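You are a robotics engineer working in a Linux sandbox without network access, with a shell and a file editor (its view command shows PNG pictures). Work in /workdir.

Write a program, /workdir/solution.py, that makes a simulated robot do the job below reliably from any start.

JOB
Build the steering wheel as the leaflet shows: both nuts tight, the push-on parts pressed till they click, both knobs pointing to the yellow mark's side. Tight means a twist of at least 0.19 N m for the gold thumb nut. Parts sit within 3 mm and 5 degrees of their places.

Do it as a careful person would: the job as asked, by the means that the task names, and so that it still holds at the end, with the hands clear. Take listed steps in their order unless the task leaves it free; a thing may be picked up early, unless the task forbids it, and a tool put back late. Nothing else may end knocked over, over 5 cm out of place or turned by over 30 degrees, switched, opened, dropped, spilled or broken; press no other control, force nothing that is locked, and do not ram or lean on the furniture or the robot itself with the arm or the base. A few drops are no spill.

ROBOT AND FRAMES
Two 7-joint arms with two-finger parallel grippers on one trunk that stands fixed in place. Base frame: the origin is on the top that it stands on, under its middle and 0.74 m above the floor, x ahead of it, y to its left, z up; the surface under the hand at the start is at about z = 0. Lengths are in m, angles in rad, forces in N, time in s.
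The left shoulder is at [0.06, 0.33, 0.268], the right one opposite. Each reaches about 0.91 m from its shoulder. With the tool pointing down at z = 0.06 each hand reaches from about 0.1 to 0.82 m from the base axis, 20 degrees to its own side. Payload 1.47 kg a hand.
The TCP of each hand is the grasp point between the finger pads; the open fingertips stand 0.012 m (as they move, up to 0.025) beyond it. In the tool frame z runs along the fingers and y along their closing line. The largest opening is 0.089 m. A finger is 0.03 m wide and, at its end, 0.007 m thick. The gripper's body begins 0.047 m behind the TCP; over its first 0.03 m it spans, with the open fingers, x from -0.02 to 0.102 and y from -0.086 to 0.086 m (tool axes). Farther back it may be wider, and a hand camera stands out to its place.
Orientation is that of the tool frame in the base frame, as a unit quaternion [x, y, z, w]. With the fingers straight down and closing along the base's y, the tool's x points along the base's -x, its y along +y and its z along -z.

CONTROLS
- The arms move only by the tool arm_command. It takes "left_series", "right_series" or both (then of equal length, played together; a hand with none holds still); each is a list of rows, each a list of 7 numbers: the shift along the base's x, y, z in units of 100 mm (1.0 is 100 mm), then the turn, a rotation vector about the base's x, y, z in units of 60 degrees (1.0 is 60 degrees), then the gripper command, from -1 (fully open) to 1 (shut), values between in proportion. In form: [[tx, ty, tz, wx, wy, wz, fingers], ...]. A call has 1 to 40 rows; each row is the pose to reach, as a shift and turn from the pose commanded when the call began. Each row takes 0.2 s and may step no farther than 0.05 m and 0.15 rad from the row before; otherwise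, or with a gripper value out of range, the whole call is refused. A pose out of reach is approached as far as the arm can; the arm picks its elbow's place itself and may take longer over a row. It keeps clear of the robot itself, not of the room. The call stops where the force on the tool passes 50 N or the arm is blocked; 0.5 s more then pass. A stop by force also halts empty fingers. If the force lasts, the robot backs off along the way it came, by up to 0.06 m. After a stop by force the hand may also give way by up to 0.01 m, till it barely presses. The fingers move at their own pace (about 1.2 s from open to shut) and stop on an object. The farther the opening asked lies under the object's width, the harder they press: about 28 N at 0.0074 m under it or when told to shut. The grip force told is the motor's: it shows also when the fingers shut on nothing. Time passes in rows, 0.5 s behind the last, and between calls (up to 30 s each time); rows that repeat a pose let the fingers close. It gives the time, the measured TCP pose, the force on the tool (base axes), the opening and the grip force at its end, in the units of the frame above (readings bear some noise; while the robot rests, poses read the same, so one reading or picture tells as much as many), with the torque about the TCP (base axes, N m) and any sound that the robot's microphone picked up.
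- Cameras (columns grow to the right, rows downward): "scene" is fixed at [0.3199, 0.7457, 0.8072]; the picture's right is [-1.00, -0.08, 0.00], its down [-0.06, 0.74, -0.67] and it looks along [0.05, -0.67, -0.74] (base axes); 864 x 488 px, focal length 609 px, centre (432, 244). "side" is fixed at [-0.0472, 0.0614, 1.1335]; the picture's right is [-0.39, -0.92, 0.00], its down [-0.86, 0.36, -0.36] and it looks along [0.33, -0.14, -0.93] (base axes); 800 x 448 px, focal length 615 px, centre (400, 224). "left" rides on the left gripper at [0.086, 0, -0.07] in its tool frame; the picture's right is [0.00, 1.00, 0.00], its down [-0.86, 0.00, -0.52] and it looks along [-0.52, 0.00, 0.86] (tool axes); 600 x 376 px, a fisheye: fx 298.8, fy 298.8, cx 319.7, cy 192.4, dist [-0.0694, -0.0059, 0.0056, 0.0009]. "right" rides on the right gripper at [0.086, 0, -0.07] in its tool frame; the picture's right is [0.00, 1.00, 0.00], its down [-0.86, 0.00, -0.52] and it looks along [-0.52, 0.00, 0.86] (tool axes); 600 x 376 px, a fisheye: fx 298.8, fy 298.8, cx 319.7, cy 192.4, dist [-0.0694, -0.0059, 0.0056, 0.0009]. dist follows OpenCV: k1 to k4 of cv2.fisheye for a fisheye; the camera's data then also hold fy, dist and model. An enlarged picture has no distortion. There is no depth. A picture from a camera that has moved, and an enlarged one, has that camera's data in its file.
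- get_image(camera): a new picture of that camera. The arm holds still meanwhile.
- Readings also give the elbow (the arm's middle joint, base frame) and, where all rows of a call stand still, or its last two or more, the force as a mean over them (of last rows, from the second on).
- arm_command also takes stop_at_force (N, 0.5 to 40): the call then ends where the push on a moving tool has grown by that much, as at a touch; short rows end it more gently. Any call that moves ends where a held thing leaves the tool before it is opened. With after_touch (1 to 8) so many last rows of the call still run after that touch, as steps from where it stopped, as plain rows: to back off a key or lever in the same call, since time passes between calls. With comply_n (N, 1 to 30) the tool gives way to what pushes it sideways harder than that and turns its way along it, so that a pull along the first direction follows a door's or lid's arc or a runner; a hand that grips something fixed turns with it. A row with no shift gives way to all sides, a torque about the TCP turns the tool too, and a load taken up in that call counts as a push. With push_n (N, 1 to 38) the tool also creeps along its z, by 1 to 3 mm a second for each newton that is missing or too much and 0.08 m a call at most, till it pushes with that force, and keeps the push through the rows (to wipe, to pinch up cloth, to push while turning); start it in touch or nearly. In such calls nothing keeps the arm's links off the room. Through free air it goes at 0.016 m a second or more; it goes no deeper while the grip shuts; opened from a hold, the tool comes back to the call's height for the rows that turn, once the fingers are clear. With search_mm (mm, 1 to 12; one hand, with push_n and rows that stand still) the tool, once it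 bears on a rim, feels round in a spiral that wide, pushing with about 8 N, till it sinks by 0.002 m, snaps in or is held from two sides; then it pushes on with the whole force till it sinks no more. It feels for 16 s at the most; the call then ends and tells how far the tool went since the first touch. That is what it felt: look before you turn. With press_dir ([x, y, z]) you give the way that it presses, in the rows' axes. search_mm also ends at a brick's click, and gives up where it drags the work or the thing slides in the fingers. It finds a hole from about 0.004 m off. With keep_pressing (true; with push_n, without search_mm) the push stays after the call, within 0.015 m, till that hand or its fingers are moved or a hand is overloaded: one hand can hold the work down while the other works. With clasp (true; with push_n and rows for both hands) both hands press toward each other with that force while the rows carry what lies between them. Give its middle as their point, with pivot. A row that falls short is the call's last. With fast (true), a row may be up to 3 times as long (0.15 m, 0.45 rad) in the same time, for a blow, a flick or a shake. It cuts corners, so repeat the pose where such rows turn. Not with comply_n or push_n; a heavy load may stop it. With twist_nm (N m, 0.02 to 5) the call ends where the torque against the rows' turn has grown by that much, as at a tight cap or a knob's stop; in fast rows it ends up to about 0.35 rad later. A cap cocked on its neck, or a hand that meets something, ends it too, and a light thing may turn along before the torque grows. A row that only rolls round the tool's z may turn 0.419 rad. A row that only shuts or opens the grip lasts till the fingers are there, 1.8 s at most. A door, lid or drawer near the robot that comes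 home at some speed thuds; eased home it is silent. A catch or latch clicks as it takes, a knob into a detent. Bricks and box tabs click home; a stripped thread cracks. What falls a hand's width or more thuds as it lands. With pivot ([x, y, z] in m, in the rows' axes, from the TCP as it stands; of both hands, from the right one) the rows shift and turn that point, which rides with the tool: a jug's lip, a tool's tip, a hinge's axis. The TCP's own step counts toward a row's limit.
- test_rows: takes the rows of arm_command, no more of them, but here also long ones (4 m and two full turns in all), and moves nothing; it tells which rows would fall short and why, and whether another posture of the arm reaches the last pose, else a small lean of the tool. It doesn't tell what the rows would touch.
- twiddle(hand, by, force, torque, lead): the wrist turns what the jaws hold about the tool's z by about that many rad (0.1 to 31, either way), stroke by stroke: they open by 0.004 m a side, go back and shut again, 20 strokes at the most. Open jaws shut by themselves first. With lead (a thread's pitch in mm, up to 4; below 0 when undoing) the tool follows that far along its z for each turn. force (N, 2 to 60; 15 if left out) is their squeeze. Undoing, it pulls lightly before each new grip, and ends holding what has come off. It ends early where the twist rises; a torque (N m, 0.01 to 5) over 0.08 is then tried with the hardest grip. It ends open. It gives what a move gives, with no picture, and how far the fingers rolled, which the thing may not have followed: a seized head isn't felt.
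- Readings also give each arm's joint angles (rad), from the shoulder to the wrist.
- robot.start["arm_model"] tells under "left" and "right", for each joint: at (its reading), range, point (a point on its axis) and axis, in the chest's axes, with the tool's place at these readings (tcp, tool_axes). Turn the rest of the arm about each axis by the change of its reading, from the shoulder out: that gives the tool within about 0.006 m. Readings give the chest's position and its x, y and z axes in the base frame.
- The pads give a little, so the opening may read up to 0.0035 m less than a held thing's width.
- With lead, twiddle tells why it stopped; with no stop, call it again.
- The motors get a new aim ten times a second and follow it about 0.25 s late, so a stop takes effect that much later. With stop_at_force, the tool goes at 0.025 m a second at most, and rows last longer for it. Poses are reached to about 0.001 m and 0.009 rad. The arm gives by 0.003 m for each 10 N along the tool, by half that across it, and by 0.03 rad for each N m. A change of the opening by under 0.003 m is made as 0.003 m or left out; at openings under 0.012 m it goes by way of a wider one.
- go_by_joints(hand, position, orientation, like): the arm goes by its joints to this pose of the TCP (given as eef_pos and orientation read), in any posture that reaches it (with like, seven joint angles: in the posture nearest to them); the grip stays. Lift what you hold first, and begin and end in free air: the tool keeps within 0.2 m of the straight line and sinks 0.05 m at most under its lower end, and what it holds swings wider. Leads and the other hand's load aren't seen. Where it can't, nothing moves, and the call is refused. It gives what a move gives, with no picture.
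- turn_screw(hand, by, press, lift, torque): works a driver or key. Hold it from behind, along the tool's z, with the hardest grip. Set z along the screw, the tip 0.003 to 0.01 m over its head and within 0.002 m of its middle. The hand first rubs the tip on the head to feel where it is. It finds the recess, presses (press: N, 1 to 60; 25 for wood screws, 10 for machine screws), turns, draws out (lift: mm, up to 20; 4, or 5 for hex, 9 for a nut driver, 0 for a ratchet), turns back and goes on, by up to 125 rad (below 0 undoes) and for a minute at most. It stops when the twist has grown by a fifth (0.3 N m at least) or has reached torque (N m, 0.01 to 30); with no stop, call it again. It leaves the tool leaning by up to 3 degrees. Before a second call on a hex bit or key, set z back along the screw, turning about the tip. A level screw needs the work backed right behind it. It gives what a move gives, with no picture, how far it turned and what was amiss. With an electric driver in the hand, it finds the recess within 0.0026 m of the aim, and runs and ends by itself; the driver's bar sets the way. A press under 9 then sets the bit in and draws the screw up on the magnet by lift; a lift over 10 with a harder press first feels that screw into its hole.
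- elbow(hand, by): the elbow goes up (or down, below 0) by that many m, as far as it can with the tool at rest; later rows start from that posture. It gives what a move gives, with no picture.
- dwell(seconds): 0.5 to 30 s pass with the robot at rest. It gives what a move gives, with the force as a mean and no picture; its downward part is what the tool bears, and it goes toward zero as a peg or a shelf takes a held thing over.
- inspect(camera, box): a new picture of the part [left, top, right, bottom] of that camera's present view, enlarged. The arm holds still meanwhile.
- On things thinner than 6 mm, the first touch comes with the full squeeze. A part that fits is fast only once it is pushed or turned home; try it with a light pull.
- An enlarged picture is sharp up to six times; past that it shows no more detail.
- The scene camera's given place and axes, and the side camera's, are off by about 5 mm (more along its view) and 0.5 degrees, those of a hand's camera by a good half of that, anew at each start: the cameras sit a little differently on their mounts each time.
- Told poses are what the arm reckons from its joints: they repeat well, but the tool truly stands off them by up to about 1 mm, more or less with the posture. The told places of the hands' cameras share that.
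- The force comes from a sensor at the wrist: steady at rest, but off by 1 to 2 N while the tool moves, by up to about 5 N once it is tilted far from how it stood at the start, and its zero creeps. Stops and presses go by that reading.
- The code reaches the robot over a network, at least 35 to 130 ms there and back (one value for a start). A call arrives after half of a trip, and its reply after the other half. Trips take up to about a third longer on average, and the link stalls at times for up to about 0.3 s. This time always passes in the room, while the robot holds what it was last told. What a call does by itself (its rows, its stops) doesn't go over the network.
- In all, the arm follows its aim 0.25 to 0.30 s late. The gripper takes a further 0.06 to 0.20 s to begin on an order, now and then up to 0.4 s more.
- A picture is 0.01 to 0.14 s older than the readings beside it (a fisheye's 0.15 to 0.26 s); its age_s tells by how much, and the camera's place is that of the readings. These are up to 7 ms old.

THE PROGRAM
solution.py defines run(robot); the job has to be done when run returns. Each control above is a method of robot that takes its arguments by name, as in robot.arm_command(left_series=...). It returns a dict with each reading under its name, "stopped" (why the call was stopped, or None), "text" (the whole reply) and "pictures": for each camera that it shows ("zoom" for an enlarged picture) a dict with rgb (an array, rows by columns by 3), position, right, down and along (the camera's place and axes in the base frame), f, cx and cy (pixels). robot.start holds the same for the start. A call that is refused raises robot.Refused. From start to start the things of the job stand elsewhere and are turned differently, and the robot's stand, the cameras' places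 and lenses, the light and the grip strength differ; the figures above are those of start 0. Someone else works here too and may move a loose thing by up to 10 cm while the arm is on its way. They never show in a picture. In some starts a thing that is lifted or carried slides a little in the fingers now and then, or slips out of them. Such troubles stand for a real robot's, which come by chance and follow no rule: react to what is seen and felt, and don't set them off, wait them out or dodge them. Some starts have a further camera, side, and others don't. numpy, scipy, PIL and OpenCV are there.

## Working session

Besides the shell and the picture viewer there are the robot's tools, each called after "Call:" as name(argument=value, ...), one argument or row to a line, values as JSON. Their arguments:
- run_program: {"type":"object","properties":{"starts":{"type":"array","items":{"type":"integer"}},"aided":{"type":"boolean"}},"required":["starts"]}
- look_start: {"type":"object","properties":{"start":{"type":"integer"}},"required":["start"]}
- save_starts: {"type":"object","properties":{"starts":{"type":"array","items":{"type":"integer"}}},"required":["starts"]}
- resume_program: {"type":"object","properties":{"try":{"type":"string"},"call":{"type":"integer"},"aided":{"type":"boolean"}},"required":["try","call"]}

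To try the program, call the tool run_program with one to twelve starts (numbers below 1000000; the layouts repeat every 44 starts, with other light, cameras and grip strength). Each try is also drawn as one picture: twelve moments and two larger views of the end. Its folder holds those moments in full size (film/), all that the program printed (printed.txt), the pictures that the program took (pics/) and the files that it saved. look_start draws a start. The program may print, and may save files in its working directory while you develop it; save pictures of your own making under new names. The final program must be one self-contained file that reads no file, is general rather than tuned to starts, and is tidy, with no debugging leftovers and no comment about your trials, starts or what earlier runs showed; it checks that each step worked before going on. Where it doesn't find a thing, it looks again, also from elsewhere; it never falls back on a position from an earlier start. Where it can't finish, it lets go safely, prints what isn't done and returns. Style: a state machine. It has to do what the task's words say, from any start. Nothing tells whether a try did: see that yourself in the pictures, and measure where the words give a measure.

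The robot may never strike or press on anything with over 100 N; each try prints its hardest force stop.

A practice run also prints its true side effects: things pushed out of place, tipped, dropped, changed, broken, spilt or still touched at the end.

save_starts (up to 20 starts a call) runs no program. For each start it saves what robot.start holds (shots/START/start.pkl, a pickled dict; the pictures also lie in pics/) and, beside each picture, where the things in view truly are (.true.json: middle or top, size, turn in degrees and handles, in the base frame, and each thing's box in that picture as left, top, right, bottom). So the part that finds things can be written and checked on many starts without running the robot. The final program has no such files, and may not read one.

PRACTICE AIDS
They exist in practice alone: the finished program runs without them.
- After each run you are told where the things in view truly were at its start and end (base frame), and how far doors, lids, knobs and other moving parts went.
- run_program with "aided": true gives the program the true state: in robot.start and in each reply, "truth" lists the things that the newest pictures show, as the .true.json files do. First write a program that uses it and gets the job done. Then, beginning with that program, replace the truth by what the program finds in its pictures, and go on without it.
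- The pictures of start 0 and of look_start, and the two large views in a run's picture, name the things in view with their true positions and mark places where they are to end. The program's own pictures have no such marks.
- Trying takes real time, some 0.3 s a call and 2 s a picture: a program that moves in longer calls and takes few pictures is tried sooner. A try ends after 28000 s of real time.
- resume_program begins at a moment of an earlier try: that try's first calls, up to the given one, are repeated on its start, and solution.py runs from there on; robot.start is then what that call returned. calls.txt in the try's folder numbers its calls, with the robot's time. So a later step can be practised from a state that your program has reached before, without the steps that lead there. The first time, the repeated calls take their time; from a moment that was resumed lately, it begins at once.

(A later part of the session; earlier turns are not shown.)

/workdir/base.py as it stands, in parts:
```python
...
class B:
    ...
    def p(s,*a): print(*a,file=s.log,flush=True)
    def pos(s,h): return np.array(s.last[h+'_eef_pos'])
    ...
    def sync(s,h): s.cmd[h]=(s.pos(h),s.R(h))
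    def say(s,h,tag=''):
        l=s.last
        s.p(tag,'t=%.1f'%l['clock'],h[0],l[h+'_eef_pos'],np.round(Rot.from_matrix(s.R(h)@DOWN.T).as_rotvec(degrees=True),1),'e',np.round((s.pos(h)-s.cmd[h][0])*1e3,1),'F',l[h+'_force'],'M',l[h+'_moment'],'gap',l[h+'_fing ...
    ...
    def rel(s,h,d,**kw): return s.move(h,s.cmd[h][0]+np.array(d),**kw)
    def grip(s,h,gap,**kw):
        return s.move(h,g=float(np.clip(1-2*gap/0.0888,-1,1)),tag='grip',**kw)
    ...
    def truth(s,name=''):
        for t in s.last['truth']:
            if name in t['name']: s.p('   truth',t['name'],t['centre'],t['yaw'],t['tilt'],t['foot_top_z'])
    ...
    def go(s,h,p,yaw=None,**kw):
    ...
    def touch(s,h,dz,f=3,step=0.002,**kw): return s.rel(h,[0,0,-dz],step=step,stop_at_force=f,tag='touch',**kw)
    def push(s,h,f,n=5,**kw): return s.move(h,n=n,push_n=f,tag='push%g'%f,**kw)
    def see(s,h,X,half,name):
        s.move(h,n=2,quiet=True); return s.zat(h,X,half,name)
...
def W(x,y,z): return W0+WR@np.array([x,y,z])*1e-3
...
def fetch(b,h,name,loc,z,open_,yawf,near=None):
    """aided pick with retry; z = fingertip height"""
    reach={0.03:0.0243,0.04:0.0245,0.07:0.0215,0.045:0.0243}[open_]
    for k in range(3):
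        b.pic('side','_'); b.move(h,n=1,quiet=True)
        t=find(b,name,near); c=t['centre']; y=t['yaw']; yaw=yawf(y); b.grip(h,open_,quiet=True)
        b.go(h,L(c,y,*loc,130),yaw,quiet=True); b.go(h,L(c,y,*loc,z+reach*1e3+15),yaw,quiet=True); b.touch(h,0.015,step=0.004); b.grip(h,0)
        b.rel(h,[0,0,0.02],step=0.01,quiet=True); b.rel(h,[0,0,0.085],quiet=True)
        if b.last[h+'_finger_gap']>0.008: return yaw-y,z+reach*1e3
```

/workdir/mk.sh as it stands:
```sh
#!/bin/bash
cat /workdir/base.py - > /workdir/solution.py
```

Call:
run_program(
  starts=[0,3,7,9,10,19,21,23,25,28,31,32],
  aided=true,
)

```text
start 0: the program ran to its end; ended at 11 s after 16 calls; force stops 0; side effects: none; picture: runs/019_start0/film.png
truly, at the start (base frame, m): green circuit board middle [0.413, 0.314, 0.006], turned 72.0 degrees; aluminium face plate middle [0.402, -0.335, 0.008], turned -35.0 degrees; dash display middle [0.185, 0.231, 0.01], turned 9.0 degrees; shift light bar middle [0.482, -0.043, 0.006], turned 89.0 degrees; gold thumb nut middle [0.298, 0.093, 0.008], turned 76.0 degrees; gold thumb nut middle [0.24, -0.334, 0.008], turned 11.0 degrees; orange knob middle [0.209, -0.484, 0.009], turned -69.0 degrees; purple knob middle [0.215, 0.16, 0.009], turned -30.0 degrees; red button cap middle [0.164, -0.377, 0.007], turned 44.0 degrees; yellow button cap middle [0.375, -0.485, 0.007], turned 113.0 degrees; green button cap middle [0.271, -0.13, 0.007], turned 101.0 degrees; blue button cap middle [0.232, -0.116, 0.007], turned -101.0 degrees; red hand grip middle [0.57, 0.22, 0.01], turned 123.0 degrees; red hand grip middle [0.593, -0.371, 0.01], turned 0.0 degrees; carbon wheel plate middle [0.381, -0.07, 0.044], turned -90.0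 degrees; leaflet middle [0.652, -0.074, 0.133], turned -89.0 degrees
truly, at the end (base frame, m): green circuit board middle [0.413, 0.314, 0.006], turned 72.0 degrees; aluminium face plate middle [0.402, -0.335, 0.008], turned -35.0 degrees; dash display middle [0.185, 0.231, 0.01], turned 9.0 degrees; shift light bar middle [0.482, -0.043, 0.006], turned 89.0 degrees; gold thumb nut middle [0.298, 0.093, 0.008], turned 76.0 degrees; gold thumb nut middle [0.24, -0.334, 0.008], turned 11.0 degrees; orange knob middle [0.209, -0.484, 0.009], turned -69.0 degrees; purple knob middle [0.215, 0.16, 0.009], turned -30.0 degrees; red button cap middle [0.164, -0.377, 0.007], turned 44.0 degrees; yellow button cap middle [0.375, -0.485, 0.007], turned 113.0 degrees; green button cap middle [0.271, -0.13, 0.007], turned 101.0 degrees; blue button cap middle [0.232, -0.116, 0.007], turned -101.0 degrees; red hand grip middle [0.57, 0.22, 0.01], turned 123.0 degrees; red hand grip middle [0.593, -0.371, 0.01], turned 0.0 degrees; carbon wheel plate middle [0.381, -0.07, 0.044], turned -90.0 degrees; leaflet middle [0.652, -0.074, 0.133], turned -89.0 degrees

start 3: the program ran to its end; ended at 10 s after 16 calls; force stops 0; side effects: none; picture: runs/019_start3/film.png
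truly, at the start (base frame, m): green circuit board middle [0.376, 0.195, 0.006], turned 16.0 degrees; aluminium face plate middle [0.427, -0.375, 0.008], turned -105.0 degrees; dash display middle [0.535, 0.256, 0.01], turned -158.0 degrees; shift light bar middle [0.652, 0.241, 0.006], turned -107.0 degrees; gold thumb nut middle [0.192, -0.255, 0.008], turned -107.0 degrees; gold thumb nut middle [0.261, -0.162, 0.008], turned 77.0 degrees; orange knob middle [0.354, -0.248, 0.009], turned 114.0 degrees; purple knob middle [0.379, 0.375, 0.009], turned -80.0 degrees; red button cap middle [0.305, -0.318, 0.007], turned -30.0 degrees; yellow button cap middle [0.182, -0.188, 0.007], turned 59.0 degrees; green button cap middle [0.075, -0.423, 0.007], turned 1.0 degrees; blue button cap middle [0.308, -0.248, 0.007], turned -24.0 degrees; red hand grip middle [0.517, 0.133, 0.01], turned -21.0 degrees; red hand grip middle [0.583, -0.388, 0.01], turned 157.0 degrees; carbon wheel plate middle [0.381, -0.07, 0.044], turned -90.0 degrees; leaflet middle [0.681, -0.074, 0.133], turned -91.0 degrees
truly, at the end (base frame, m): green circuit board middle [0.376, 0.195, 0.006], turned 16.0 degrees; aluminium face plate middle [0.427, -0.375, 0.008], turned -105.0 degrees; dash display middle [0.535, 0.256, 0.01], turned -158.0 degrees; shift light bar middle [0.652, 0.241, 0.006], turned -107.0 degrees; gold thumb nut middle [0.192, -0.255, 0.008], turned -107.0 degrees; gold thumb nut middle [0.261, -0.162, 0.008], turned 77.0 degrees; orange knob middle [0.354, -0.248, 0.009], turned 114.0 degrees; purple knob middle [0.379, 0.375, 0.009], turned -80.0 degrees; red button cap middle [0.305, -0.318, 0.007], turned -30.0 degrees; yellow button cap middle [0.182, -0.188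, 0.007], turned 59.0 degrees; green button cap middle [0.075, -0.423, 0.007], turned 1.0 degrees; blue button cap middle [0.308, -0.248, 0.007], turned -24.0 degrees; red hand grip middle [0.517, 0.133, 0.01], turned -21.0 degrees; red hand grip middle [0.583, -0.388, 0.01], turned 157.0 degrees; carbon wheel plate middle [0.381, -0.07, 0.044], turned -90.0 degrees; leaflet middle [0.681, -0.074, 0.133], turned -91.0 degrees

start 7: the program ran to its end; ended at 9 s after 16 calls; force stops 0; side effects: none; picture: runs/019_start7/film.png
truly, at the start (base frame, m): green circuit board middle [0.257, 0.126, 0.006], turned 136.0 degrees; aluminium face plate middle [0.618, -0.272, 0.008], turned -110.0 degrees; dash display middle [0.448, -0.003, 0.01], turned -114.0 degrees; shift light bar middle [0.321, 0.239, 0.006], turned -145.0 degrees; gold thumb nut middle [0.243, 0.019, 0.008], turned -86.0 degrees; gold thumb nut middle [0.265, -0.213, 0.008], turned 76.0 degrees; orange knob middle [0.837, -0.191, 0.009], turned 142.0 degrees; purple knob middle [0.123, -0.048, 0.009], turned -114.0 degrees; red button cap middle [0.487, -0.564, 0.007], turned -135.0 degrees; yellow button cap middle [0.209, -0.122, 0.007], turned 2.0 degrees; green button cap middle [0.384, -0.325, 0.007], turned -51.0 degrees; blue button cap middle [0.346, -0.417, 0.007], turned -176.0 degrees; red hand grip middle [0.073, 0.184, 0.01], turned 100.0 degrees; red hand grip middle [0.755, -0.455, 0.01], turned 49.0 degrees; carbon wheel plate middle [0.39, -0.133, 0.044], turned -45.0 degrees; leaflet middle [0.575, 0.108, 0.133], turned -46.0 degrees
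truly, at the end (base frame, m): green circuit board middle [0.257, 0.126, 0.006], turned 136.0 degrees; aluminium face plate middle [0.618, -0.272, 0.008], turned -110.0 degrees; dash display middle [0.448, -0.003, 0.01], turned -114.0 degrees; shift light bar middle [0.321, 0.239, 0.006], turned -145.0 degrees; gold thumb nut middle [0.243, 0.019, 0.008], turned -86.0 degrees; gold thumb nut middle [0.265, -0.213, 0.008], turned 76.0 degrees; orange knob middle [0.837, -0.191, 0.009], turned 142.0 degrees; purple knob middle [0.123, -0.048, 0.009], turned -114.0 degrees; red button cap middle [0.487, -0.564, 0.007], turned -135.0 degrees; yellow button cap middle [0.209, -0.122, 0.007], turned 2.0 degrees; green button cap middle [0.384, -0.325, 0.007], turned -51.0 degrees; blue button cap middle [0.346, -0.417, 0.007], turned -176.0 degrees; red hand grip middle [0.073, 0.184, 0.01], turned 100.0 degrees; red hand grip middle [0.755, -0.455, 0.01], turned 49.0 degrees; carbon wheel plate middle [0.39, -0.133, 0.044], turned -45.0 degrees

start 9: the program ran to its end; ended at 10 s after 16 calls; force stops 0; side effects: none; picture: runs/019_start9/film.png
truly, at the start (base frame, m): green circuit board middle [0.383, 0.481, 0.006], turned 113.0 degrees; aluminium face plate middle [0.346, -0.15, 0.008], turned 105.0 degrees; dash display middle [0.169, 0.301, 0.01], turned -179.0 degrees; shift light bar middle [0.145, 0.174, 0.006], turned 77.0 degrees; gold thumb nut middle [0.449, 0.039, 0.008], turned 86.0 degrees; gold thumb nut middle [0.164, 0.107, 0.008], turned -123.0 degrees; orange knob middle [0.551, -0.289, 0.009], turned 30.0 degrees; purple knob middle [0.392, 0.611, 0.009], turned 176.0 degrees; red button cap middle [0.475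, -0.066, 0.007], turned 89.0 degrees; yellow button cap middle [0.464, 0.212, 0.007], turned -164.0 degrees; green button cap middle [0.359, -0.285, 0.007], turned -40.0 degrees; blue button cap middle [0.463, -0.149, 0.007], turned 110.0 degrees; red hand grip middle [0.537, 0.447, 0.01], turned -149.0 degrees; red hand grip middle [0.256, -0.311, 0.01], turned -109.0 degrees; leaflet middle [0.62, 0.065, 0.133], turned -89.0 degrees; carbon wheel plate middle [0.331, 0.13, 0.044], turned -90.0 degrees
truly, at the end (base frame, m): green circuit board middle [0.383, 0.481, 0.006], turned 113.0 degrees; aluminium face plate middle [0.346, -0.15, 0.008], turned 105.0 degrees; dash display middle [0.169, 0.301, 0.01], turned -179.0 degrees; shift light bar middle [0.145, 0.174, 0.006], turned 77.0 degrees; gold thumb nut middle [0.449, 0.039, 0.008], turned 86.0 degrees; gold thumb nut middle [0.164, 0.107, 0.008], turned -123.0 degrees; orange knob middle [0.551, -0.289, 0.009], turned 30.0 degrees; purple knob middle [0.392, 0.611, 0.009], turned 176.0 degrees; red button cap middle [0.475, -0.066, 0.007], turned 89.0 degrees; yellow button cap middle [0.464, 0.212, 0.007], turned -164.0 degrees; green button cap middle [0.359, -0.285, 0.007], turned -40.0 degrees; blue button cap middle [0.463, -0.149, 0.007], turned 110.0 degrees; red hand grip middle [0.537, 0.447, 0.01], turned -149.0 degrees; red hand grip middle [0.256, -0.311, 0.01], turned -109.0 degrees; carbon wheel plate middle [0.331, 0.13, 0.044], turned -90.0 degrees; leaflet middle [0.62, 0.065, 0.133], turned -89.0 degrees

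start 10: the program ran to its end; ended at 10 s after 16 calls; force stops 0; side effects: none; picture: runs/019_start10/film.png
truly, at the start (base frame, m): green circuit board middle [0.656, 0.437, 0.006], turned -121.0 degrees; aluminium face plate middle [0.416, -0.232, 0.008], turned 5.0 degrees; dash display middle [0.127, 0.221, 0.01], turned 106.0 degrees; shift light bar middle [0.309, 0.146, 0.006], turned -10.0 degrees; gold thumb nut middle [0.295, -0.186, 0.008], turned 177.0 degrees; gold thumb nut middle [0.538, 0.085, 0.008], turned -88.0 degrees; orange knob middle [0.259, -0.454, 0.009], turned -41.0 degrees; purple knob middle [0.53, 0.376, 0.009], turned -6.0 degrees; red button cap middle [0.665, -0.273, 0.007], turned -1.0 degrees; yellow button cap middle [0.253, -0.11, 0.007], turned -159.0 degrees; green button cap middle [0.202, -0.257, 0.007], turned -83.0 degrees; blue button cap middle [0.426, -0.47, 0.007], turned 150.0 degrees; red hand grip middle [0.457, 0.305, 0.01], turned -86.0 degrees; red hand grip middle [0.462, -0.352, 0.01], turned 77.0 degrees; carbon wheel plate middle [0.381, -0.02, 0.044], turned -90.0 degrees; leaflet middle [0.672, -0.017, 0.133], turned -91.0 degrees
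truly, at the end (base frame, m): green circuit board middle [0.656, 0.437, 0.006], turned -121.0 degrees; aluminium face plate middle [0.416, -0.232, 0.008], turned 5.0 degrees; dash display middle [0.127, 0.221, 0.01], turned 106.0 degrees; shift light bar middle [0.309, 0.146, 0.006], turned -10.0 degrees; gold thumb nut middle [0.295, -0.186, 0.008], turned 177.0 degrees; gold thumb nut middle [0.538, 0.085, 0.008], turned -88.0 degrees; orange knob middle [0.259, -0.454, 0.009], turned -41.0 degrees; purple knob middle [0.53, 0.376, 0.009], turned -6.0 degrees; red button cap middle [0.665, -0.273, 0.007], turned -1.0 degrees; yellow button cap middle [0.253, -0.11, 0.007], turned -159.0 degrees; green button cap middle [0.202, -0.257, 0.007], turned -83.0 degrees; blue button cap middle [0.426, -0.47, 0.007], turned 150.0 degrees; red hand grip middle [0.457, 0.305, 0.01], turned -86.0 degrees; red hand grip middle [0.462, -0.352, 0.01], turned 77.0 degrees; carbon wheel plate middle [0.381, -0.02, 0.044], turned -90.0 degrees; leaflet middle [0.672, -0.017, 0.133], turned -91.0 degrees

start 19: the program ran to its end; ended at 13 s after 16 calls; force stops 0; side effects: none; picture: runs/019_start19/film.png
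truly, at the start (base frame, m): green circuit board middle [0.479, 0.453, 0.006], turned 44.0 degrees; aluminium face plate middle [0.42, -0.395, 0.008], turned -14.0 degrees; dash display middle [0.248, -0.021, 0.01], turned -27.0 degrees; shift light bar middle [0.163, 0.282, 0.006], turned -117.0 degrees; gold thumb nut middle [0.196, 0.161, 0.008], turned 9.0 degrees; gold thumb nut middle [0.181, -0.204, 0.008], turned -170.0 degrees; orange knob middle [0.253, -0.179, 0.009], turned -178.0 degrees; purple knob middle [0.69, 0.163, 0.009], turned -147.0 degrees; red button cap middle [0.441, -0.267, 0.007], turned -2.0 degrees; yellow button cap middle [0.343, -0.211, 0.007], turned -78.0 degrees; green button cap middle [0.479, 0.067, 0.007], turned -104.0 degrees; blue button cap middle [0.64, -0.38, 0.007], turned 11.0 degrees; red hand grip middle [0.356, 0.214, 0.01], turned 107.0 degrees; red hand grip middle [0.445, -0.193, 0.01], turned -90.0 degrees; leaflet middle [0.647, -0.093, 0.133], turned -96.0 degrees; carbon wheel plate middle [0.381, -0.02, 0.044], turned -90.0 degrees
truly, at the end (base frame, m): green circuit board middle [0.479, 0.453, 0.006], turned 44.0 degrees; aluminium face plate middle [0.42, -0.395, 0.008], turned -14.0 degrees; dash display middle [0.248, -0.021, 0.01], turned -27.0 degrees; shift light bar middle [0.163, 0.282, 0.006], turned -117.0 degrees; gold thumb nut middle [0.196, 0.161, 0.008], turned 9.0 degrees; gold thumb nut middle [0.181, -0.204, 0.008], turned -170.0 degrees; orange knob middle [0.253, -0.179, 0.009], turned -178.0 degrees; purple knob middle [0.69, 0.163, 0.009], turned -147.0 degrees; red button cap middle [0.441, -0.267, 0.007], turned -2.0 degrees; yellow button cap middle [0.343, -0.211, 0.007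], turned -78.0 degrees; green button cap middle [0.479, 0.067, 0.007], turned -104.0 degrees; blue button cap middle [0.64, -0.38, 0.007], turned 11.0 degrees; red hand grip middle [0.356, 0.214, 0.01], turned 107.0 degrees; red hand grip middle [0.445, -0.193, 0.01], turned -90.0 degrees; carbon wheel plate middle [0.381, -0.02, 0.044], turned -90.0 degrees; leaflet middle [0.647, -0.093, 0.133], turned -96.0 degrees

start 21: the program ran to its end; ended at 11 s after 16 calls; force stops 0; side effects: none; picture: runs/019_start21/film.png
truly, at the start (base frame, m): green circuit board middle [0.323, 0.499, 0.006], turned 64.0 degrees; aluminium face plate middle [0.257, -0.307, 0.008], turned 58.0 degrees; dash display middle [0.162, 0.013, 0.01], turned 143.0 degrees; shift light bar middle [0.206, 0.189, 0.006], turned 168.0 degrees; gold thumb nut middle [0.327, -0.101, 0.008], turned 54.0 degrees; gold thumb nut middle [0.448, -0.037, 0.008], turned 29.0 degrees; orange knob middle [0.504, -0.121, 0.009], turned 14.0 degrees; purple knob middle [0.421, 0.322, 0.009], turned 141.0 degrees; red button cap middle [0.472, -0.234, 0.007], turned -144.0 degrees; yellow button cap middle [0.225, -0.043, 0.007], turned 100.0 degrees; green button cap middle [0.174, -0.125, 0.007], turned -101.0 degrees; blue button cap middle [0.384, -0.125, 0.007], turned -85.0 degrees; red hand grip middle [0.182, 0.309, 0.01], turned -100.0 degrees; red hand grip middle [0.262, -0.159, 0.01], turned 99.0 degrees; carbon wheel plate middle [0.332, 0.08, 0.044], turned -90.0 degrees; leaflet middle [0.618, 0.159, 0.133], turned -93.0 degrees
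truly, at the end (base frame, m): green circuit board middle [0.323, 0.499, 0.006], turned 64.0 degrees; aluminium face plate middle [0.257, -0.307, 0.008], turned 58.0 degrees; dash display middle [0.162, 0.013, 0.01], turned 143.0 degrees; shift light bar middle [0.206, 0.189, 0.006], turned 168.0 degrees; gold thumb nut middle [0.327, -0.101, 0.008], turned 54.0 degrees; gold thumb nut middle [0.448, -0.037, 0.008], turned 29.0 degrees; orange knob middle [0.504, -0.121, 0.009], turned 14.0 degrees; purple knob middle [0.421, 0.322, 0.009], turned 141.0 degrees; red button cap middle [0.472, -0.234, 0.007], turned -144.0 degrees; yellow button cap middle [0.225, -0.043, 0.007], turned 100.0 degrees; green button cap middle [0.174, -0.125, 0.007], turned -101.0 degrees; blue button cap middle [0.384, -0.125, 0.007], turned -85.0 degrees; red hand grip middle [0.182, 0.309, 0.01], turned -100.0 degrees; red hand grip middle [0.262, -0.159, 0.01], turned 99.0 degrees; carbon wheel plate middle [0.332, 0.08, 0.044], turned -90.0 degrees

start 23: the program ran to its end; ended at 10 s after 16 calls; force stops 0; side effects: none; picture: runs/019_start23/film.png
truly, at the start (base frame, m): green circuit board middle [0.376, 0.26, 0.006], turned -82.0 degrees; aluminium face plate middle [0.42, -0.347, 0.008], turned -87.0 degrees; dash display middle [0.21, 0.042, 0.01], turned 176.0 degrees; shift light bar middle [0.5, 0.121, 0.006], turned -29.0 degrees; gold thumb nut middle [0.482, -0.157, 0.008], turned 80.0 degrees; gold thumb nut middle [0.255, -0.209, 0.008], turned -157.0 degrees; orange knob middle [0.443, -0.57, 0.009], turned 107.0 degrees; purple knob middle [0.226, 0.263, 0.009], turned -65.0 degrees; red button cap middle [0.125, -0.25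, 0.007], turned 107.0 degrees; yellow button cap middle [0.214, -0.029, 0.007], turned -118.0 degrees; green button cap middle [0.261, -0.41, 0.007], turned 102.0 degrees; blue button cap middle [0.198, -0.269, 0.007], turned -86.0 degrees; red hand grip middle [0.587, 0.321, 0.01], turned 29.0 degrees; red hand grip middle [0.627, -0.381, 0.01], turned -152.0 degrees; carbon wheel plate middle [0.381, -0.07, 0.044], turned -90.0 degrees; leaflet middle [0.671, -0.094, 0.133], turned -92.0 degrees
truly, at the end (base frame, m): green circuit board middle [0.376, 0.26, 0.006], turned -82.0 degrees; aluminium face plate middle [0.42, -0.347, 0.008], turned -87.0 degrees; dash display middle [0.21, 0.042, 0.01], turned 176.0 degrees; shift light bar middle [0.5, 0.121, 0.006], turned -29.0 degrees; gold thumb nut middle [0.482, -0.157, 0.008], turned 80.0 degrees; gold thumb nut middle [0.255, -0.209, 0.008], turned -157.0 degrees; orange knob middle [0.443, -0.57, 0.009], turned 107.0 degrees; purple knob middle [0.226, 0.263, 0.009], turned -65.0 degrees; red button cap middle [0.125, -0.25, 0.007], turned 107.0 degrees; yellow button cap middle [0.214, -0.029, 0.007], turned -118.0 degrees; green button cap middle [0.261, -0.41, 0.007], turned 102.0 degrees; blue button cap middle [0.198, -0.269, 0.007], turned -86.0 degrees; red hand grip middle [0.587, 0.321, 0.01], turned 29.0 degrees; red hand grip middle [0.627, -0.381, 0.01], turned -152.0 degrees; carbon wheel plate middle [0.381, -0.07, 0.044], turned -90.0 degrees; leaflet middle [0.671, -0.094, 0.133], turned -92.0 degrees

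start 25: the program ran to its end; ended at 11 s after 16 calls; force stops 0; side effects: none; picture: runs/019_start25/film.png
truly, at the start (base frame, m): green circuit board middle [0.384, 0.459, 0.006], turned -157.0 degrees; aluminium face plate middle [0.414, -0.289, 0.008], turned 26.0 degrees; dash display middle [0.169, 0.294, 0.01], turned 132.0 degrees; shift light bar middle [0.313, 0.328, 0.006], turned -90.0 degrees; gold thumb nut middle [0.385, 0.225, 0.008], turned -111.0 degrees; gold thumb nut middle [0.277, 0.024, 0.008], turned 75.0 degrees; orange knob middle [0.212, -0.227, 0.009], turned -123.0 degrees; purple knob middle [0.503, 0.211, 0.009], turned 79.0 degrees; red button cap middle [0.259, -0.048, 0.007], turned 155.0 degrees; yellow button cap middle [0.508, 0.034, 0.007], turned 19.0 degrees; green button cap middle [0.424, -0.405, 0.007], turned 161.0 degrees; blue button cap middle [0.187, -0.021, 0.007], turned -114.0 degrees; red hand grip middle [0.657, 0.431, 0.01], turned 90.0 degrees; red hand grip middle [0.623, -0.306, 0.01], turned -165.0 degrees; carbon wheel plate middle [0.381, 0.03, 0.044], turned -90.0 degrees; leaflet middle [0.659, 0.147, 0.133], turned -88.0 degrees
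truly, at the end (base frame, m): green circuit board middle [0.384, 0.459, 0.006], turned -157.0 degrees; aluminium face plate middle [0.414, -0.289, 0.008], turned 26.0 degrees; dash display middle [0.169, 0.294, 0.01], turned 132.0 degrees; shift light bar middle [0.313, 0.328, 0.006], turned -90.0 degrees; gold thumb nut middle [0.385, 0.225, 0.008], turned -111.0 degrees; gold thumb nut middle [0.277, 0.024, 0.008], turned 75.0 degrees; orange knob middle [0.212, -0.227, 0.009], turned -123.0 degrees; purple knob middle [0.503, 0.211, 0.009], turned 79.0 degrees; red button cap middle [0.259, -0.048, 0.007], turned 155.0 degrees; yellow button cap middle [0.508, 0.034, 0.007], turned 19.0 degrees; green button cap middle [0.424, -0.405, 0.007], turned 161.0 degrees; blue button cap middle [0.187, -0.021, 0.007], turned -114.0 degrees; red hand grip middle [0.657, 0.431, 0.01], turned 90.0 degrees; red hand grip middle [0.623, -0.306, 0.01], turned -165.0 degrees; carbon wheel plate middle [0.381, 0.03, 0.044], turned -90.0 degrees

start 28: the program ran to its end; ended at 11 s after 16 calls; force stops 0; side effects: none; picture: runs/019_start28/film.png
truly, at the start (base frame, m): green circuit board middle [0.095, 0.156, 0.006], turned -3.0 degrees; aluminium face plate middle [0.401, -0.462, 0.008], turned 180.0 degrees; dash display middle [0.174, 0.031, 0.01], turned -95.0 degrees; shift light bar middle [0.315, 0.286, 0.006], turned 125.0 degrees; gold thumb nut middle [0.15, -0.358, 0.008], turned 99.0 degrees; gold thumb nut middle [0.367, 0.039, 0.008], turned 83.0 degrees; orange knob middle [0.649, -0.439, 0.009], turned -84.0 degrees; purple knob middle [0.416, 0.178, 0.009], turned 70.0 degrees; red button cap middle [0.227, -0.444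, 0.007], turned 37.0 degrees; yellow button cap middle [0.484, -0.112, 0.007], turned -163.0 degrees; green button cap middle [0.608, -0.476, 0.007], turned -146.0 degrees; blue button cap middle [0.202, -0.202, 0.007], turned 106.0 degrees; red hand grip middle [0.42, 0.29, 0.01], turned -174.0 degrees; red hand grip middle [0.384, -0.625, 0.01], turned -131.0 degrees; carbon wheel plate middle [0.381, -0.17, 0.044], turned -90.0 degrees; leaflet middle [0.669, -0.126, 0.133], turned -92.0 degrees
truly, at the end (base frame, m): green circuit board middle [0.095, 0.156, 0.006], turned -3.0 degrees; aluminium face plate middle [0.401, -0.462, 0.008], turned 180.0 degrees; dash display middle [0.174, 0.031, 0.01], turned -95.0 degrees; shift light bar middle [0.315, 0.286, 0.006], turned 125.0 degrees; gold thumb nut middle [0.15, -0.358, 0.008], turned 99.0 degrees; gold thumb nut middle [0.367, 0.039, 0.008], turned 83.0 degrees; orange knob middle [0.649, -0.439, 0.009], turned -84.0 degrees; purple knob middle [0.416, 0.178, 0.009], turned 70.0 degrees; red button cap middle [0.227, -0.444, 0.007], turned 37.0 degrees; yellow button cap middle [0.484, -0.112, 0.007], turned -163.0 degrees; green button cap middle [0.608, -0.476, 0.007], turned -146.0 degrees; blue button cap middle [0.202, -0.202, 0.007], turned 106.0 degrees; red hand grip middle [0.42, 0.29, 0.01], turned -174.0 degrees; red hand grip middle [0.384, -0.625, 0.01], turned -131.0 degrees; carbon wheel plate middle [0.381, -0.17, 0.044], turned -90.0 degrees; leaflet middle [0.669, -0.126, 0.133], turned -92.0 degrees

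start 31: the program ran to its end; ended at 11 s after 16 calls; force stops 0; side effects: none; picture: runs/019_start31/film.png
truly, at the start (base frame, m): green circuit board middle [0.354, 0.198, 0.006], turned 167.0 degrees; aluminium face plate middle [0.513, -0.482, 0.008], turned 31.0 degrees; dash display middle [0.291, 0.333, 0.01], turned -88.0 degrees; shift light bar middle [0.17, 0.265, 0.006], turned -139.0 degrees; gold thumb nut middle [0.122, -0.111, 0.008], turned -154.0 degrees; gold thumb nut middle [0.477, 0.09, 0.008], turned -93.0 degrees; orange knob middle [0.425, -0.363, 0.009], turned 80.0 degrees; purple knob middle [0.582, 0.341, 0.009], turned -137.0 degrees; red button cap middle [0.49, -0.295, 0.007], turned 155.0 degrees; yellow button cap middle [0.236, -0.289, 0.007], turned 79.0 degrees; green button cap middle [0.584, -0.262, 0.007], turned 1.0 degrees; blue button cap middle [0.273, -0.205, 0.007], turned -126.0 degrees; red hand grip middle [0.401, 0.402, 0.01], turned -179.0 degrees; red hand grip middle [0.389, -0.198, 0.01], turned 95.0 degrees; carbon wheel plate middle [0.331, -0.02, 0.044], turned -90.0 degrees; leaflet middle [0.615, 0.004, 0.133], turned -86.0 degrees
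truly, at the end (base frame, m): green circuit board middle [0.354, 0.198, 0.006], turned 167.0 degrees; aluminium face plate middle [0.513, -0.482, 0.008], turned 31.0 degrees; dash display middle [0.291, 0.333, 0.01], turned -88.0 degrees; shift light bar middle [0.17, 0.265, 0.006], turned -139.0 degrees; gold thumb nut middle [0.122, -0.111, 0.008], turned -154.0 degrees; gold thumb nut middle [0.477, 0.09, 0.008], turned -93.0 degrees; orange knob middle [0.425, -0.363, 0.009], turned 80.0 degrees; purple knob middle [0.582, 0.341, 0.009], turned -137.0 degrees; red button cap middle [0.49, -0.295, 0.007], turned 155.0 degrees; yellow button cap middle [0.236, -0.289, 0.007], turned 79.0 degrees; green button cap middle [0.584, -0.262, 0.007], turned 1.0 degrees; blue button cap middle [0.273, -0.205, 0.007], turned -126.0 degrees; red hand grip middle [0.401, 0.402, 0.01], turned -179.0 degrees; red hand grip middle [0.389, -0.198, 0.01], turned 95.0 degrees; carbon wheel plate middle [0.331, -0.02, 0.044], turned -90.0 degrees; leaflet middle [0.615, 0.004, 0.133], turned -86.0 degrees

start 32: the program ran to its end; ended at 10 s after 16 calls; force stops 0; side effects: none; picture: runs/019_start32/film.png
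truly, at the start (base frame, m): green circuit board middle [0.261, 0.124, 0.006], turned -4.0 degrees; aluminium face plate middle [0.194, -0.533, 0.008], turned 124.0 degrees; dash display middle [0.407, 0.244, 0.01], turned -175.0 degrees; shift light bar middle [0.302, 0.266, 0.006], turned 137.0 degrees; gold thumb nut middle [0.227, -0.123, 0.008], turned 25.0 degrees; gold thumb nut middle [0.157, -0.205, 0.008], turned -45.0 degrees; orange knob middle [0.435, -0.24, 0.009], turned -110.0 degrees; purple knob middle [0.591, 0.151, 0.009], turned 6.0 degrees; red button cap middle [0.153, -0.26, 0.007], turned 109.0 degrees; yellow button cap middle [0.478, -0.126, 0.007], turned -54.0 degrees; green button cap middle [0.23, -0.043, 0.007], turned 142.0 degrees; blue button cap middle [0.411, -0.61, 0.007], turned 170.0 degrees; red hand grip middle [0.442, -0.009, 0.01], turned -169.0 degrees; red hand grip middle [0.356, -0.436, 0.01], turned 38.0 degrees; carbon wheel plate middle [0.331, -0.12, 0.044], turned -90.0 degrees; leaflet middle [0.633, -0.101, 0.133], turned -89.0 degrees
truly, at the end (base frame, m): green circuit board middle [0.261, 0.124, 0.006], turned -4.0 degrees; aluminium face plate middle [0.194, -0.533, 0.008], turned 124.0 degrees; dash display middle [0.407, 0.244, 0.01], turned -175.0 degrees; shift light bar middle [0.302, 0.266, 0.006], turned 137.0 degrees; gold thumb nut middle [0.227, -0.123, 0.008], turned 25.0 degrees; gold thumb nut middle [0.157, -0.205, 0.008], turned -45.0 degrees; orange knob middle [0.435, -0.24, 0.009], turned -110.0 degrees; purple knob middle [0.591, 0.151, 0.009], turned 6.0 degrees; red button cap middle [0.153, -0.26, 0.007], turned 109.0 degrees; yellow button cap middle [0.478, -0.126, 0.007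], turned -54.0 degrees; green button cap middle [0.23, -0.043, 0.007], turned 142.0 degrees; blue button cap middle [0.411, -0.61, 0.007], turned 170.0 degrees; red hand grip middle [0.442, -0.009, 0.01], turned -169.0 degrees; red hand grip middle [0.356, -0.436, 0.01], turned 38.0 degrees; carbon wheel plate middle [0.331, -0.12, 0.044], turned -90.0 degrees; leaflet middle [0.633, -0.101, 0.133], turned -89.0 degrees
```

```bash
cd /workdir; for d in $(ls -d runs/* | tail -12); do echo $d $(head -1 $d/log.txt) $(tail -1 $d/log.txt) $(tail -1 $d/calls.txt); done; cut -c1-220 $d/log.txt
```

```text
runs/019_start0 1798478794.4359195 [0.3774 0.1049 0.3748] [ 0.3929 -0.2448 0.2969] 1798478833.8480554 16 10.9 s get_image
runs/019_start10 1798478863.1707914 [0.378 0.2669 0.3382] [ 0.3667 -0.1368 0.3597] 1798478900.5909693 16 10.1 s get_image
runs/019_start19 1798478827.3722973 [0.376 0.2698 0.3208] [ 0.4861 -0.0649 0.2763] 1798478874.7365124 16 12.9 s get_image
runs/019_start21 1798478798.5346267 [0.3639 0.3908 0.3307] [0.3895 0.0421 0.3445] 1798478842.5690088 16 10.5 s get_image
runs/019_start23 1798478865.4517639 [0.4299 0.1704 0.2881] [ 0.3524 -0.1714 0.3554] 1798478904.1237943 16 10.1 s get_image
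runs/019_start25 1798478832.2942653 [0.3218 0.3976 0.3749] [ 0.4621 -0.0228 0.3375] 1798478874.8060505 16 11.3 s get_image
runs/019_start28 1798478830.121628 [0.3687 0.132 0.3373] [ 0.4246 -0.1843 0.3055] 1798478874.2614584 16 11.1 s get_image
runs/019_start3 1798478798.932129 [0.364 0.1436 0.3576] [ 0.3701 -0.1272 0.3256] 1798478843.74109 16 10.2 s get_image
runs/019_start31 1798478795.8748815 [0.3518 0.1732 0.3712] [ 0.3776 -0.1024 0.3476] 1798478835.0506883 16 10.7 s get_image
runs/019_start32 1798478861.0052655 [0.4307 0.1689 0.2729] [ 0.4215 -0.1907 0.3131] 1798478897.9953756 16 9.5 s get_image
runs/019_start7 1798478827.51606 [0.4185 0.1969 0.2857] [ 0.4184 -0.1976 0.2824] 1798478868.234938 16 9.0 s get_image
runs/019_start9 1798478863.9312649 [0.3526 0.3493 0.3249] [ 0.4945 -0.0258 0.2939] 1798478901.2155402 16 10.0 s get_image
1798478863.9312649 [0.3526 0.3493 0.3249] [ 0.4945 -0.0258  0.2939]
 t=1.2 l [0.3526, 0.3492, 0.3597] [0. 0. 0.] e [ 0.  -0.1 -0.3] F [-0.3, 0.1, -0.1] M [-0.01, -0.04, 0.0] gap 0.0889 0.0 q7 2.716
[-0.0351, 0.1991, 0.518] [-0.796, -0.728, 0.464, 2.199, 0.304, 1.614, 2.716] 1798478866.6387134
 t=1.2 r [0.4934, -0.0256, 0.3596] [ 0.  -0.1  0. ] e [-1.1  0.2 -0.4] F [-0.1, 0.0, -0.1] M [0.0, -0.01, 0.0] gap 0.0889 0.1 q7 -2.487
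[0.156, -0.2789, 0.5449] [0.335, 0.201, 0.323, 1.428, -0.065, 1.522, -2.487] 1798478866.6389487
 t=4.3 l [0.3199, 0.12, 0.3596] [-0.2 19.9 -0.1] e [-0.1  0.  -0.4] F [-0.1, 0.2, 1.1] M [-0.02, -0.04, 0.01] gap 0.0889 0.0 q7 2.901
[0.0251, 0.099, 0.4521] [-1.232, -0.995, 0.977, 1.792, 0.749, 2.255, 2.901] 1798478873.225664
 t=4.3 r [0.2794, -0.5001, 0.3588] [ 0.1 20.   0.1] e [-0.6 -0.1 -1.2] F [-0.2, -0.1, -0.1] M [0.04, -0.01, 0.0] gap 0.0889 0.0 q7 -3.061
[-0.038, -0.4901, 0.4991] [0.813, -0.792, -0.822, 1.995, -0.525, 2.072, -3.061] 1798478873.2259066
 t=7.0 l [0.52, 0.3001, 0.36] [ 0.  15.1 -0.1] e [0.  0.1 0. ] F [-0.1, -0.1, 0.7] M [0.01, -0.02, 0.0] gap 0.0889 0.0 q7 2.649
[0.2079, 0.1789, 0.477] [-2.096, -0.799, 1.438, 1.335, 0.698, 2.063, 2.649] 1798478885.9329183
 t=7.0 r [0.55, -0.3798, 0.3596] [-0.1 14.9  0.1] e [ 0.   0.2 -0.4] F [-0.1, -0.3, 0.0] M [0.07, -0.01, 0.0] gap 0.0889 0.1 q7 -2.787
[0.225, -0.456, 0.4812] [2.234, -0.742, -1.658, 1.166, -0.674, 2.058, -2.787] 1798478885.9332354
 t=9.6 l [0.299, 0.4204, 0.3598] [-0.2 19.9 -0.1] e [-1.   0.4 -0.2] F [-0.1, 0.4, 0.9] M [-0.04, -0.05, 0.02] gap 0.0889 0.0 q7 2.149
[0.1091, 0.128, 0.4812] [-1.625, -0.885, 0.813, 2.047, 0.318, 1.96, 2.149] 1798478895.5967968
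 t=9.6 r [0.3592, -0.1401, 0.3599] [ 0.1 19.9  0. ] e [-0.8 -0.1 -0.1] F [-0.3, -0.3, -0.2] M [0.06, -0.02, -0.01] gap 0.0889 0.1 q7 -2.224
[0.1541, -0.439, 0.5291] [1.95, -0.559, -1.122, 1.799, -0.223, 1.82, -2.224] 1798478895.597048
1798478901.2155402
```

```bash
cd /workdir && sed -i 's/b.rel(h,\[0,0,0.02\],step=0.01,quiet=True); b.rel(h,\[0,0,0.085\],quiet=True)/b.rel(h,[0,0,0.03],step=0.015,quiet=True)/; s/L(c,y,\*loc,130),yaw/L(c,y,*loc,115),yaw/' base.py && ./mk.sh <<'E'
def bring(b,h,name,z,open_,yawf,tgt,yaw2,zb,via,near=None):
    for k in range(2):
        r=fetch(b,h,name,(0,0),z,open_,yawf,near)
        if not r: return None
        zz=r[1]
        b.go(h,np.r_[via,b.cmd[h][0][2]],yaw2,step=0.03,quiet=True)
        if b.last[h+'_finger_gap']>0.008 and not b.last['stopped']: b.go(h,np.r_[via,(zz+95)*1e-3],step=0.03,quiet=True)
        if b.last[h+'_finger_gap']>0.008 and not b.last['stopped']: b.go(h,W(*tgt,zz+95),step=0.03,quiet=True)
        if b.last[h+'_finger_gap']>0.008 and not b.last['stopped']:
            b.go(h,W(*tgt,zz+zb),step=0.01); return zz
        b.go(h,b.pos(h)*[1,1,0]+[0,0,.14])
def up(b,h,z=0.14):
    b.rel(h,[0,0,0.03],quiet=True); b.go(h,b.pos(h)*[1,1,0]+[0,0,z],quiet=True)
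def press(b,h,fs=(15,22,30,38)):
    for f in fs:
        r=b.push(h,f,n=3)
        if 'heard' in r['text']: break
def run(robot):
    b=B(robot); h='right'
    b.push(h,6,search_mm=3); b.truth('face'); b.grip(h,0.04); up(b,h); b.see(h,W(0,0,68),188,'a0'); b.truth('face')
    z=bring(b,h,'nut',8,0.04,lambda y:-90,(66,-40),-90,80,[0.27,-0.22],near=np.array([.24,-.33]))
    if z:
        b.see(h,b.pos(h)-[0,0,.03],70,'a1'); b.touch(h,0.012); b.truth('nut'); b.push(h,5,search_mm=3); b.truth('nut'); b.see(h,b.pos(h)-[0,0,.03],70,'a2')
        for k in range(3):
            b.last=robot.twiddle(hand=h,by=31,force=15,torque=0.25,lead=1.0); b.say(h,'twiddle'); b.p(time.time()); b.sync(h); b.g[h]=1-2*b.last[h+'_finger_gap']/0.0888; b.see(h,b.pos(h)-[0,0,.03],70,'a3'); b.truth('nut')
            if b.last[h+'_eef_pos'][2]<(68.7+z)*1e-3: break
        up(b,h)
    z=bring(b,h,'orange',8,0.04,lambda y:y,(35,-33),-90,82,[0.26,-0.22])
    if z:
        b.see(h,b.pos(h)-[0,0,.03],70,'a4'); b.touch(h,0.015); b.truth('orange'); b.push(h,8,search_mm=3); b.truth('orange'); press(b,h); b.see(h,b.pos(h)-[0,0,.03],70,'a5'); b.truth('orange'); b.grip(h,0.03); up(b,h)
    z=bring(b,h,'yellow button',4,0.04,lambda y:0,(58,0),0,82,[0.38,-0.27])
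    if z:
        b.see(h,b.pos(h)-[0,0,.03],70,'a6'); b.touch(h,0.015); b.truth('yellow'); b.push(h,8,search_mm=3); b.truth('yellow'); press(b,h); b.see(h,b.pos(h)-[0,0,.03],70,'a7'); b.truth('yellow'); b.grip(h,0.03); up(b,h)
    z=bring(b,h,'grip',4,0.045,lambda y:y-90,(117.5,0),0,60,[0.40,-0.30],near=np.array([.59,-.37]))
    if z:
        b.see(h,b.pos(h)-[0,0,.03],188,'b0'); b.touch(h,0.015); b.truth('grip'); b.push(h,8,search_mm=3); b.truth('grip'); press(b,h); b.see(h,b.pos(h)-[0,0,.03],188,'b1'); b.truth('grip'); b.grip(h,0.04); up(b,h)
    b.go(h,W(0,0,180),0); b.see(h,W(0,0,68),188,'b2')
E
```

```text
(no output)
```

Call:
resume_program(
  try="018_start0",
  call=239,
  aided=true,
)

```text
start 0: the program ran to its end; ended at 528 s after 122 calls; force stops 2, the hardest at 50 N; side effects: none; picture: runs/020_start0/film.png
truly, at the start (base frame, m): green circuit board middle [0.413, 0.314, 0.006], turned 72.0 degrees; aluminium face plate middle [0.402, -0.335, 0.008], turned -35.0 degrees; dash display middle [0.185, 0.231, 0.01], turned 9.0 degrees; shift light bar middle [0.482, -0.043, 0.006], turned 89.0 degrees; gold thumb nut middle [0.298, 0.093, 0.008], turned 76.0 degrees; gold thumb nut middle [0.24, -0.334, 0.008], turned 11.0 degrees; orange knob middle [0.209, -0.484, 0.009], turned -69.0 degrees; purple knob middle [0.215, 0.16, 0.009], turned -30.0 degrees; red button cap middle [0.164, -0.377, 0.007], turned 44.0 degrees; yellow button cap middle [0.375, -0.485, 0.007], turned 113.0 degrees; green button cap middle [0.271, -0.13, 0.007], turned 101.0 degrees; blue button cap middle [0.232, -0.116, 0.007], turned -101.0 degrees; red hand grip middle [0.57, 0.22, 0.01], turned 123.0 degrees; red hand grip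 middle [0.593, -0.371, 0.01], turned 0.0 degrees; carbon wheel plate middle [0.381, -0.07, 0.044], turned -90.0 degrees; leaflet middle [0.652, -0.074, 0.133], turned -89.0 degrees
truly, at the end (base frame, m): green circuit board middle [0.378, -0.07, 0.056], turned -90.0 degrees; aluminium face plate middle [0.402, -0.335, 0.008], turned -35.0 degrees; dash display middle [0.62, -0.368, 0.02], turned -179.0 degrees; shift light bar middle [0.422, -0.07, 0.062], turned 90.0 degrees; gold thumb nut middle [0.298, 0.093, 0.008], turned 76.0 degrees; gold thumb nut middle [0.24, -0.334, 0.008], turned 11.0 degrees; orange knob middle [0.192, -0.45, 0.01], turned -75.0 degrees; purple knob middle [0.215, 0.16, 0.009], turned -30.0 degrees; red button cap middle [0.164, -0.377, 0.007], turned 44.0 degrees; yellow button cap middle [0.378, -0.123, 0.059], turned 111.0 degrees; green button cap middle [0.271, -0.13, 0.007], turned 101.0 degrees; blue button cap middle [0.232, -0.116, 0.007], turned -101.0 degrees; red hand grip middle [0.57, 0.22, 0.01], turned 123.0 degrees; red hand grip middle [0.584, -0.37, 0.01], turned -1.0 degrees; carbon wheel plate middle [0.381, -0.07, 0.044], turned -91.0 degrees; leaflet middle [0.652, -0.074, 0.133], turned -89.0 degrees
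```

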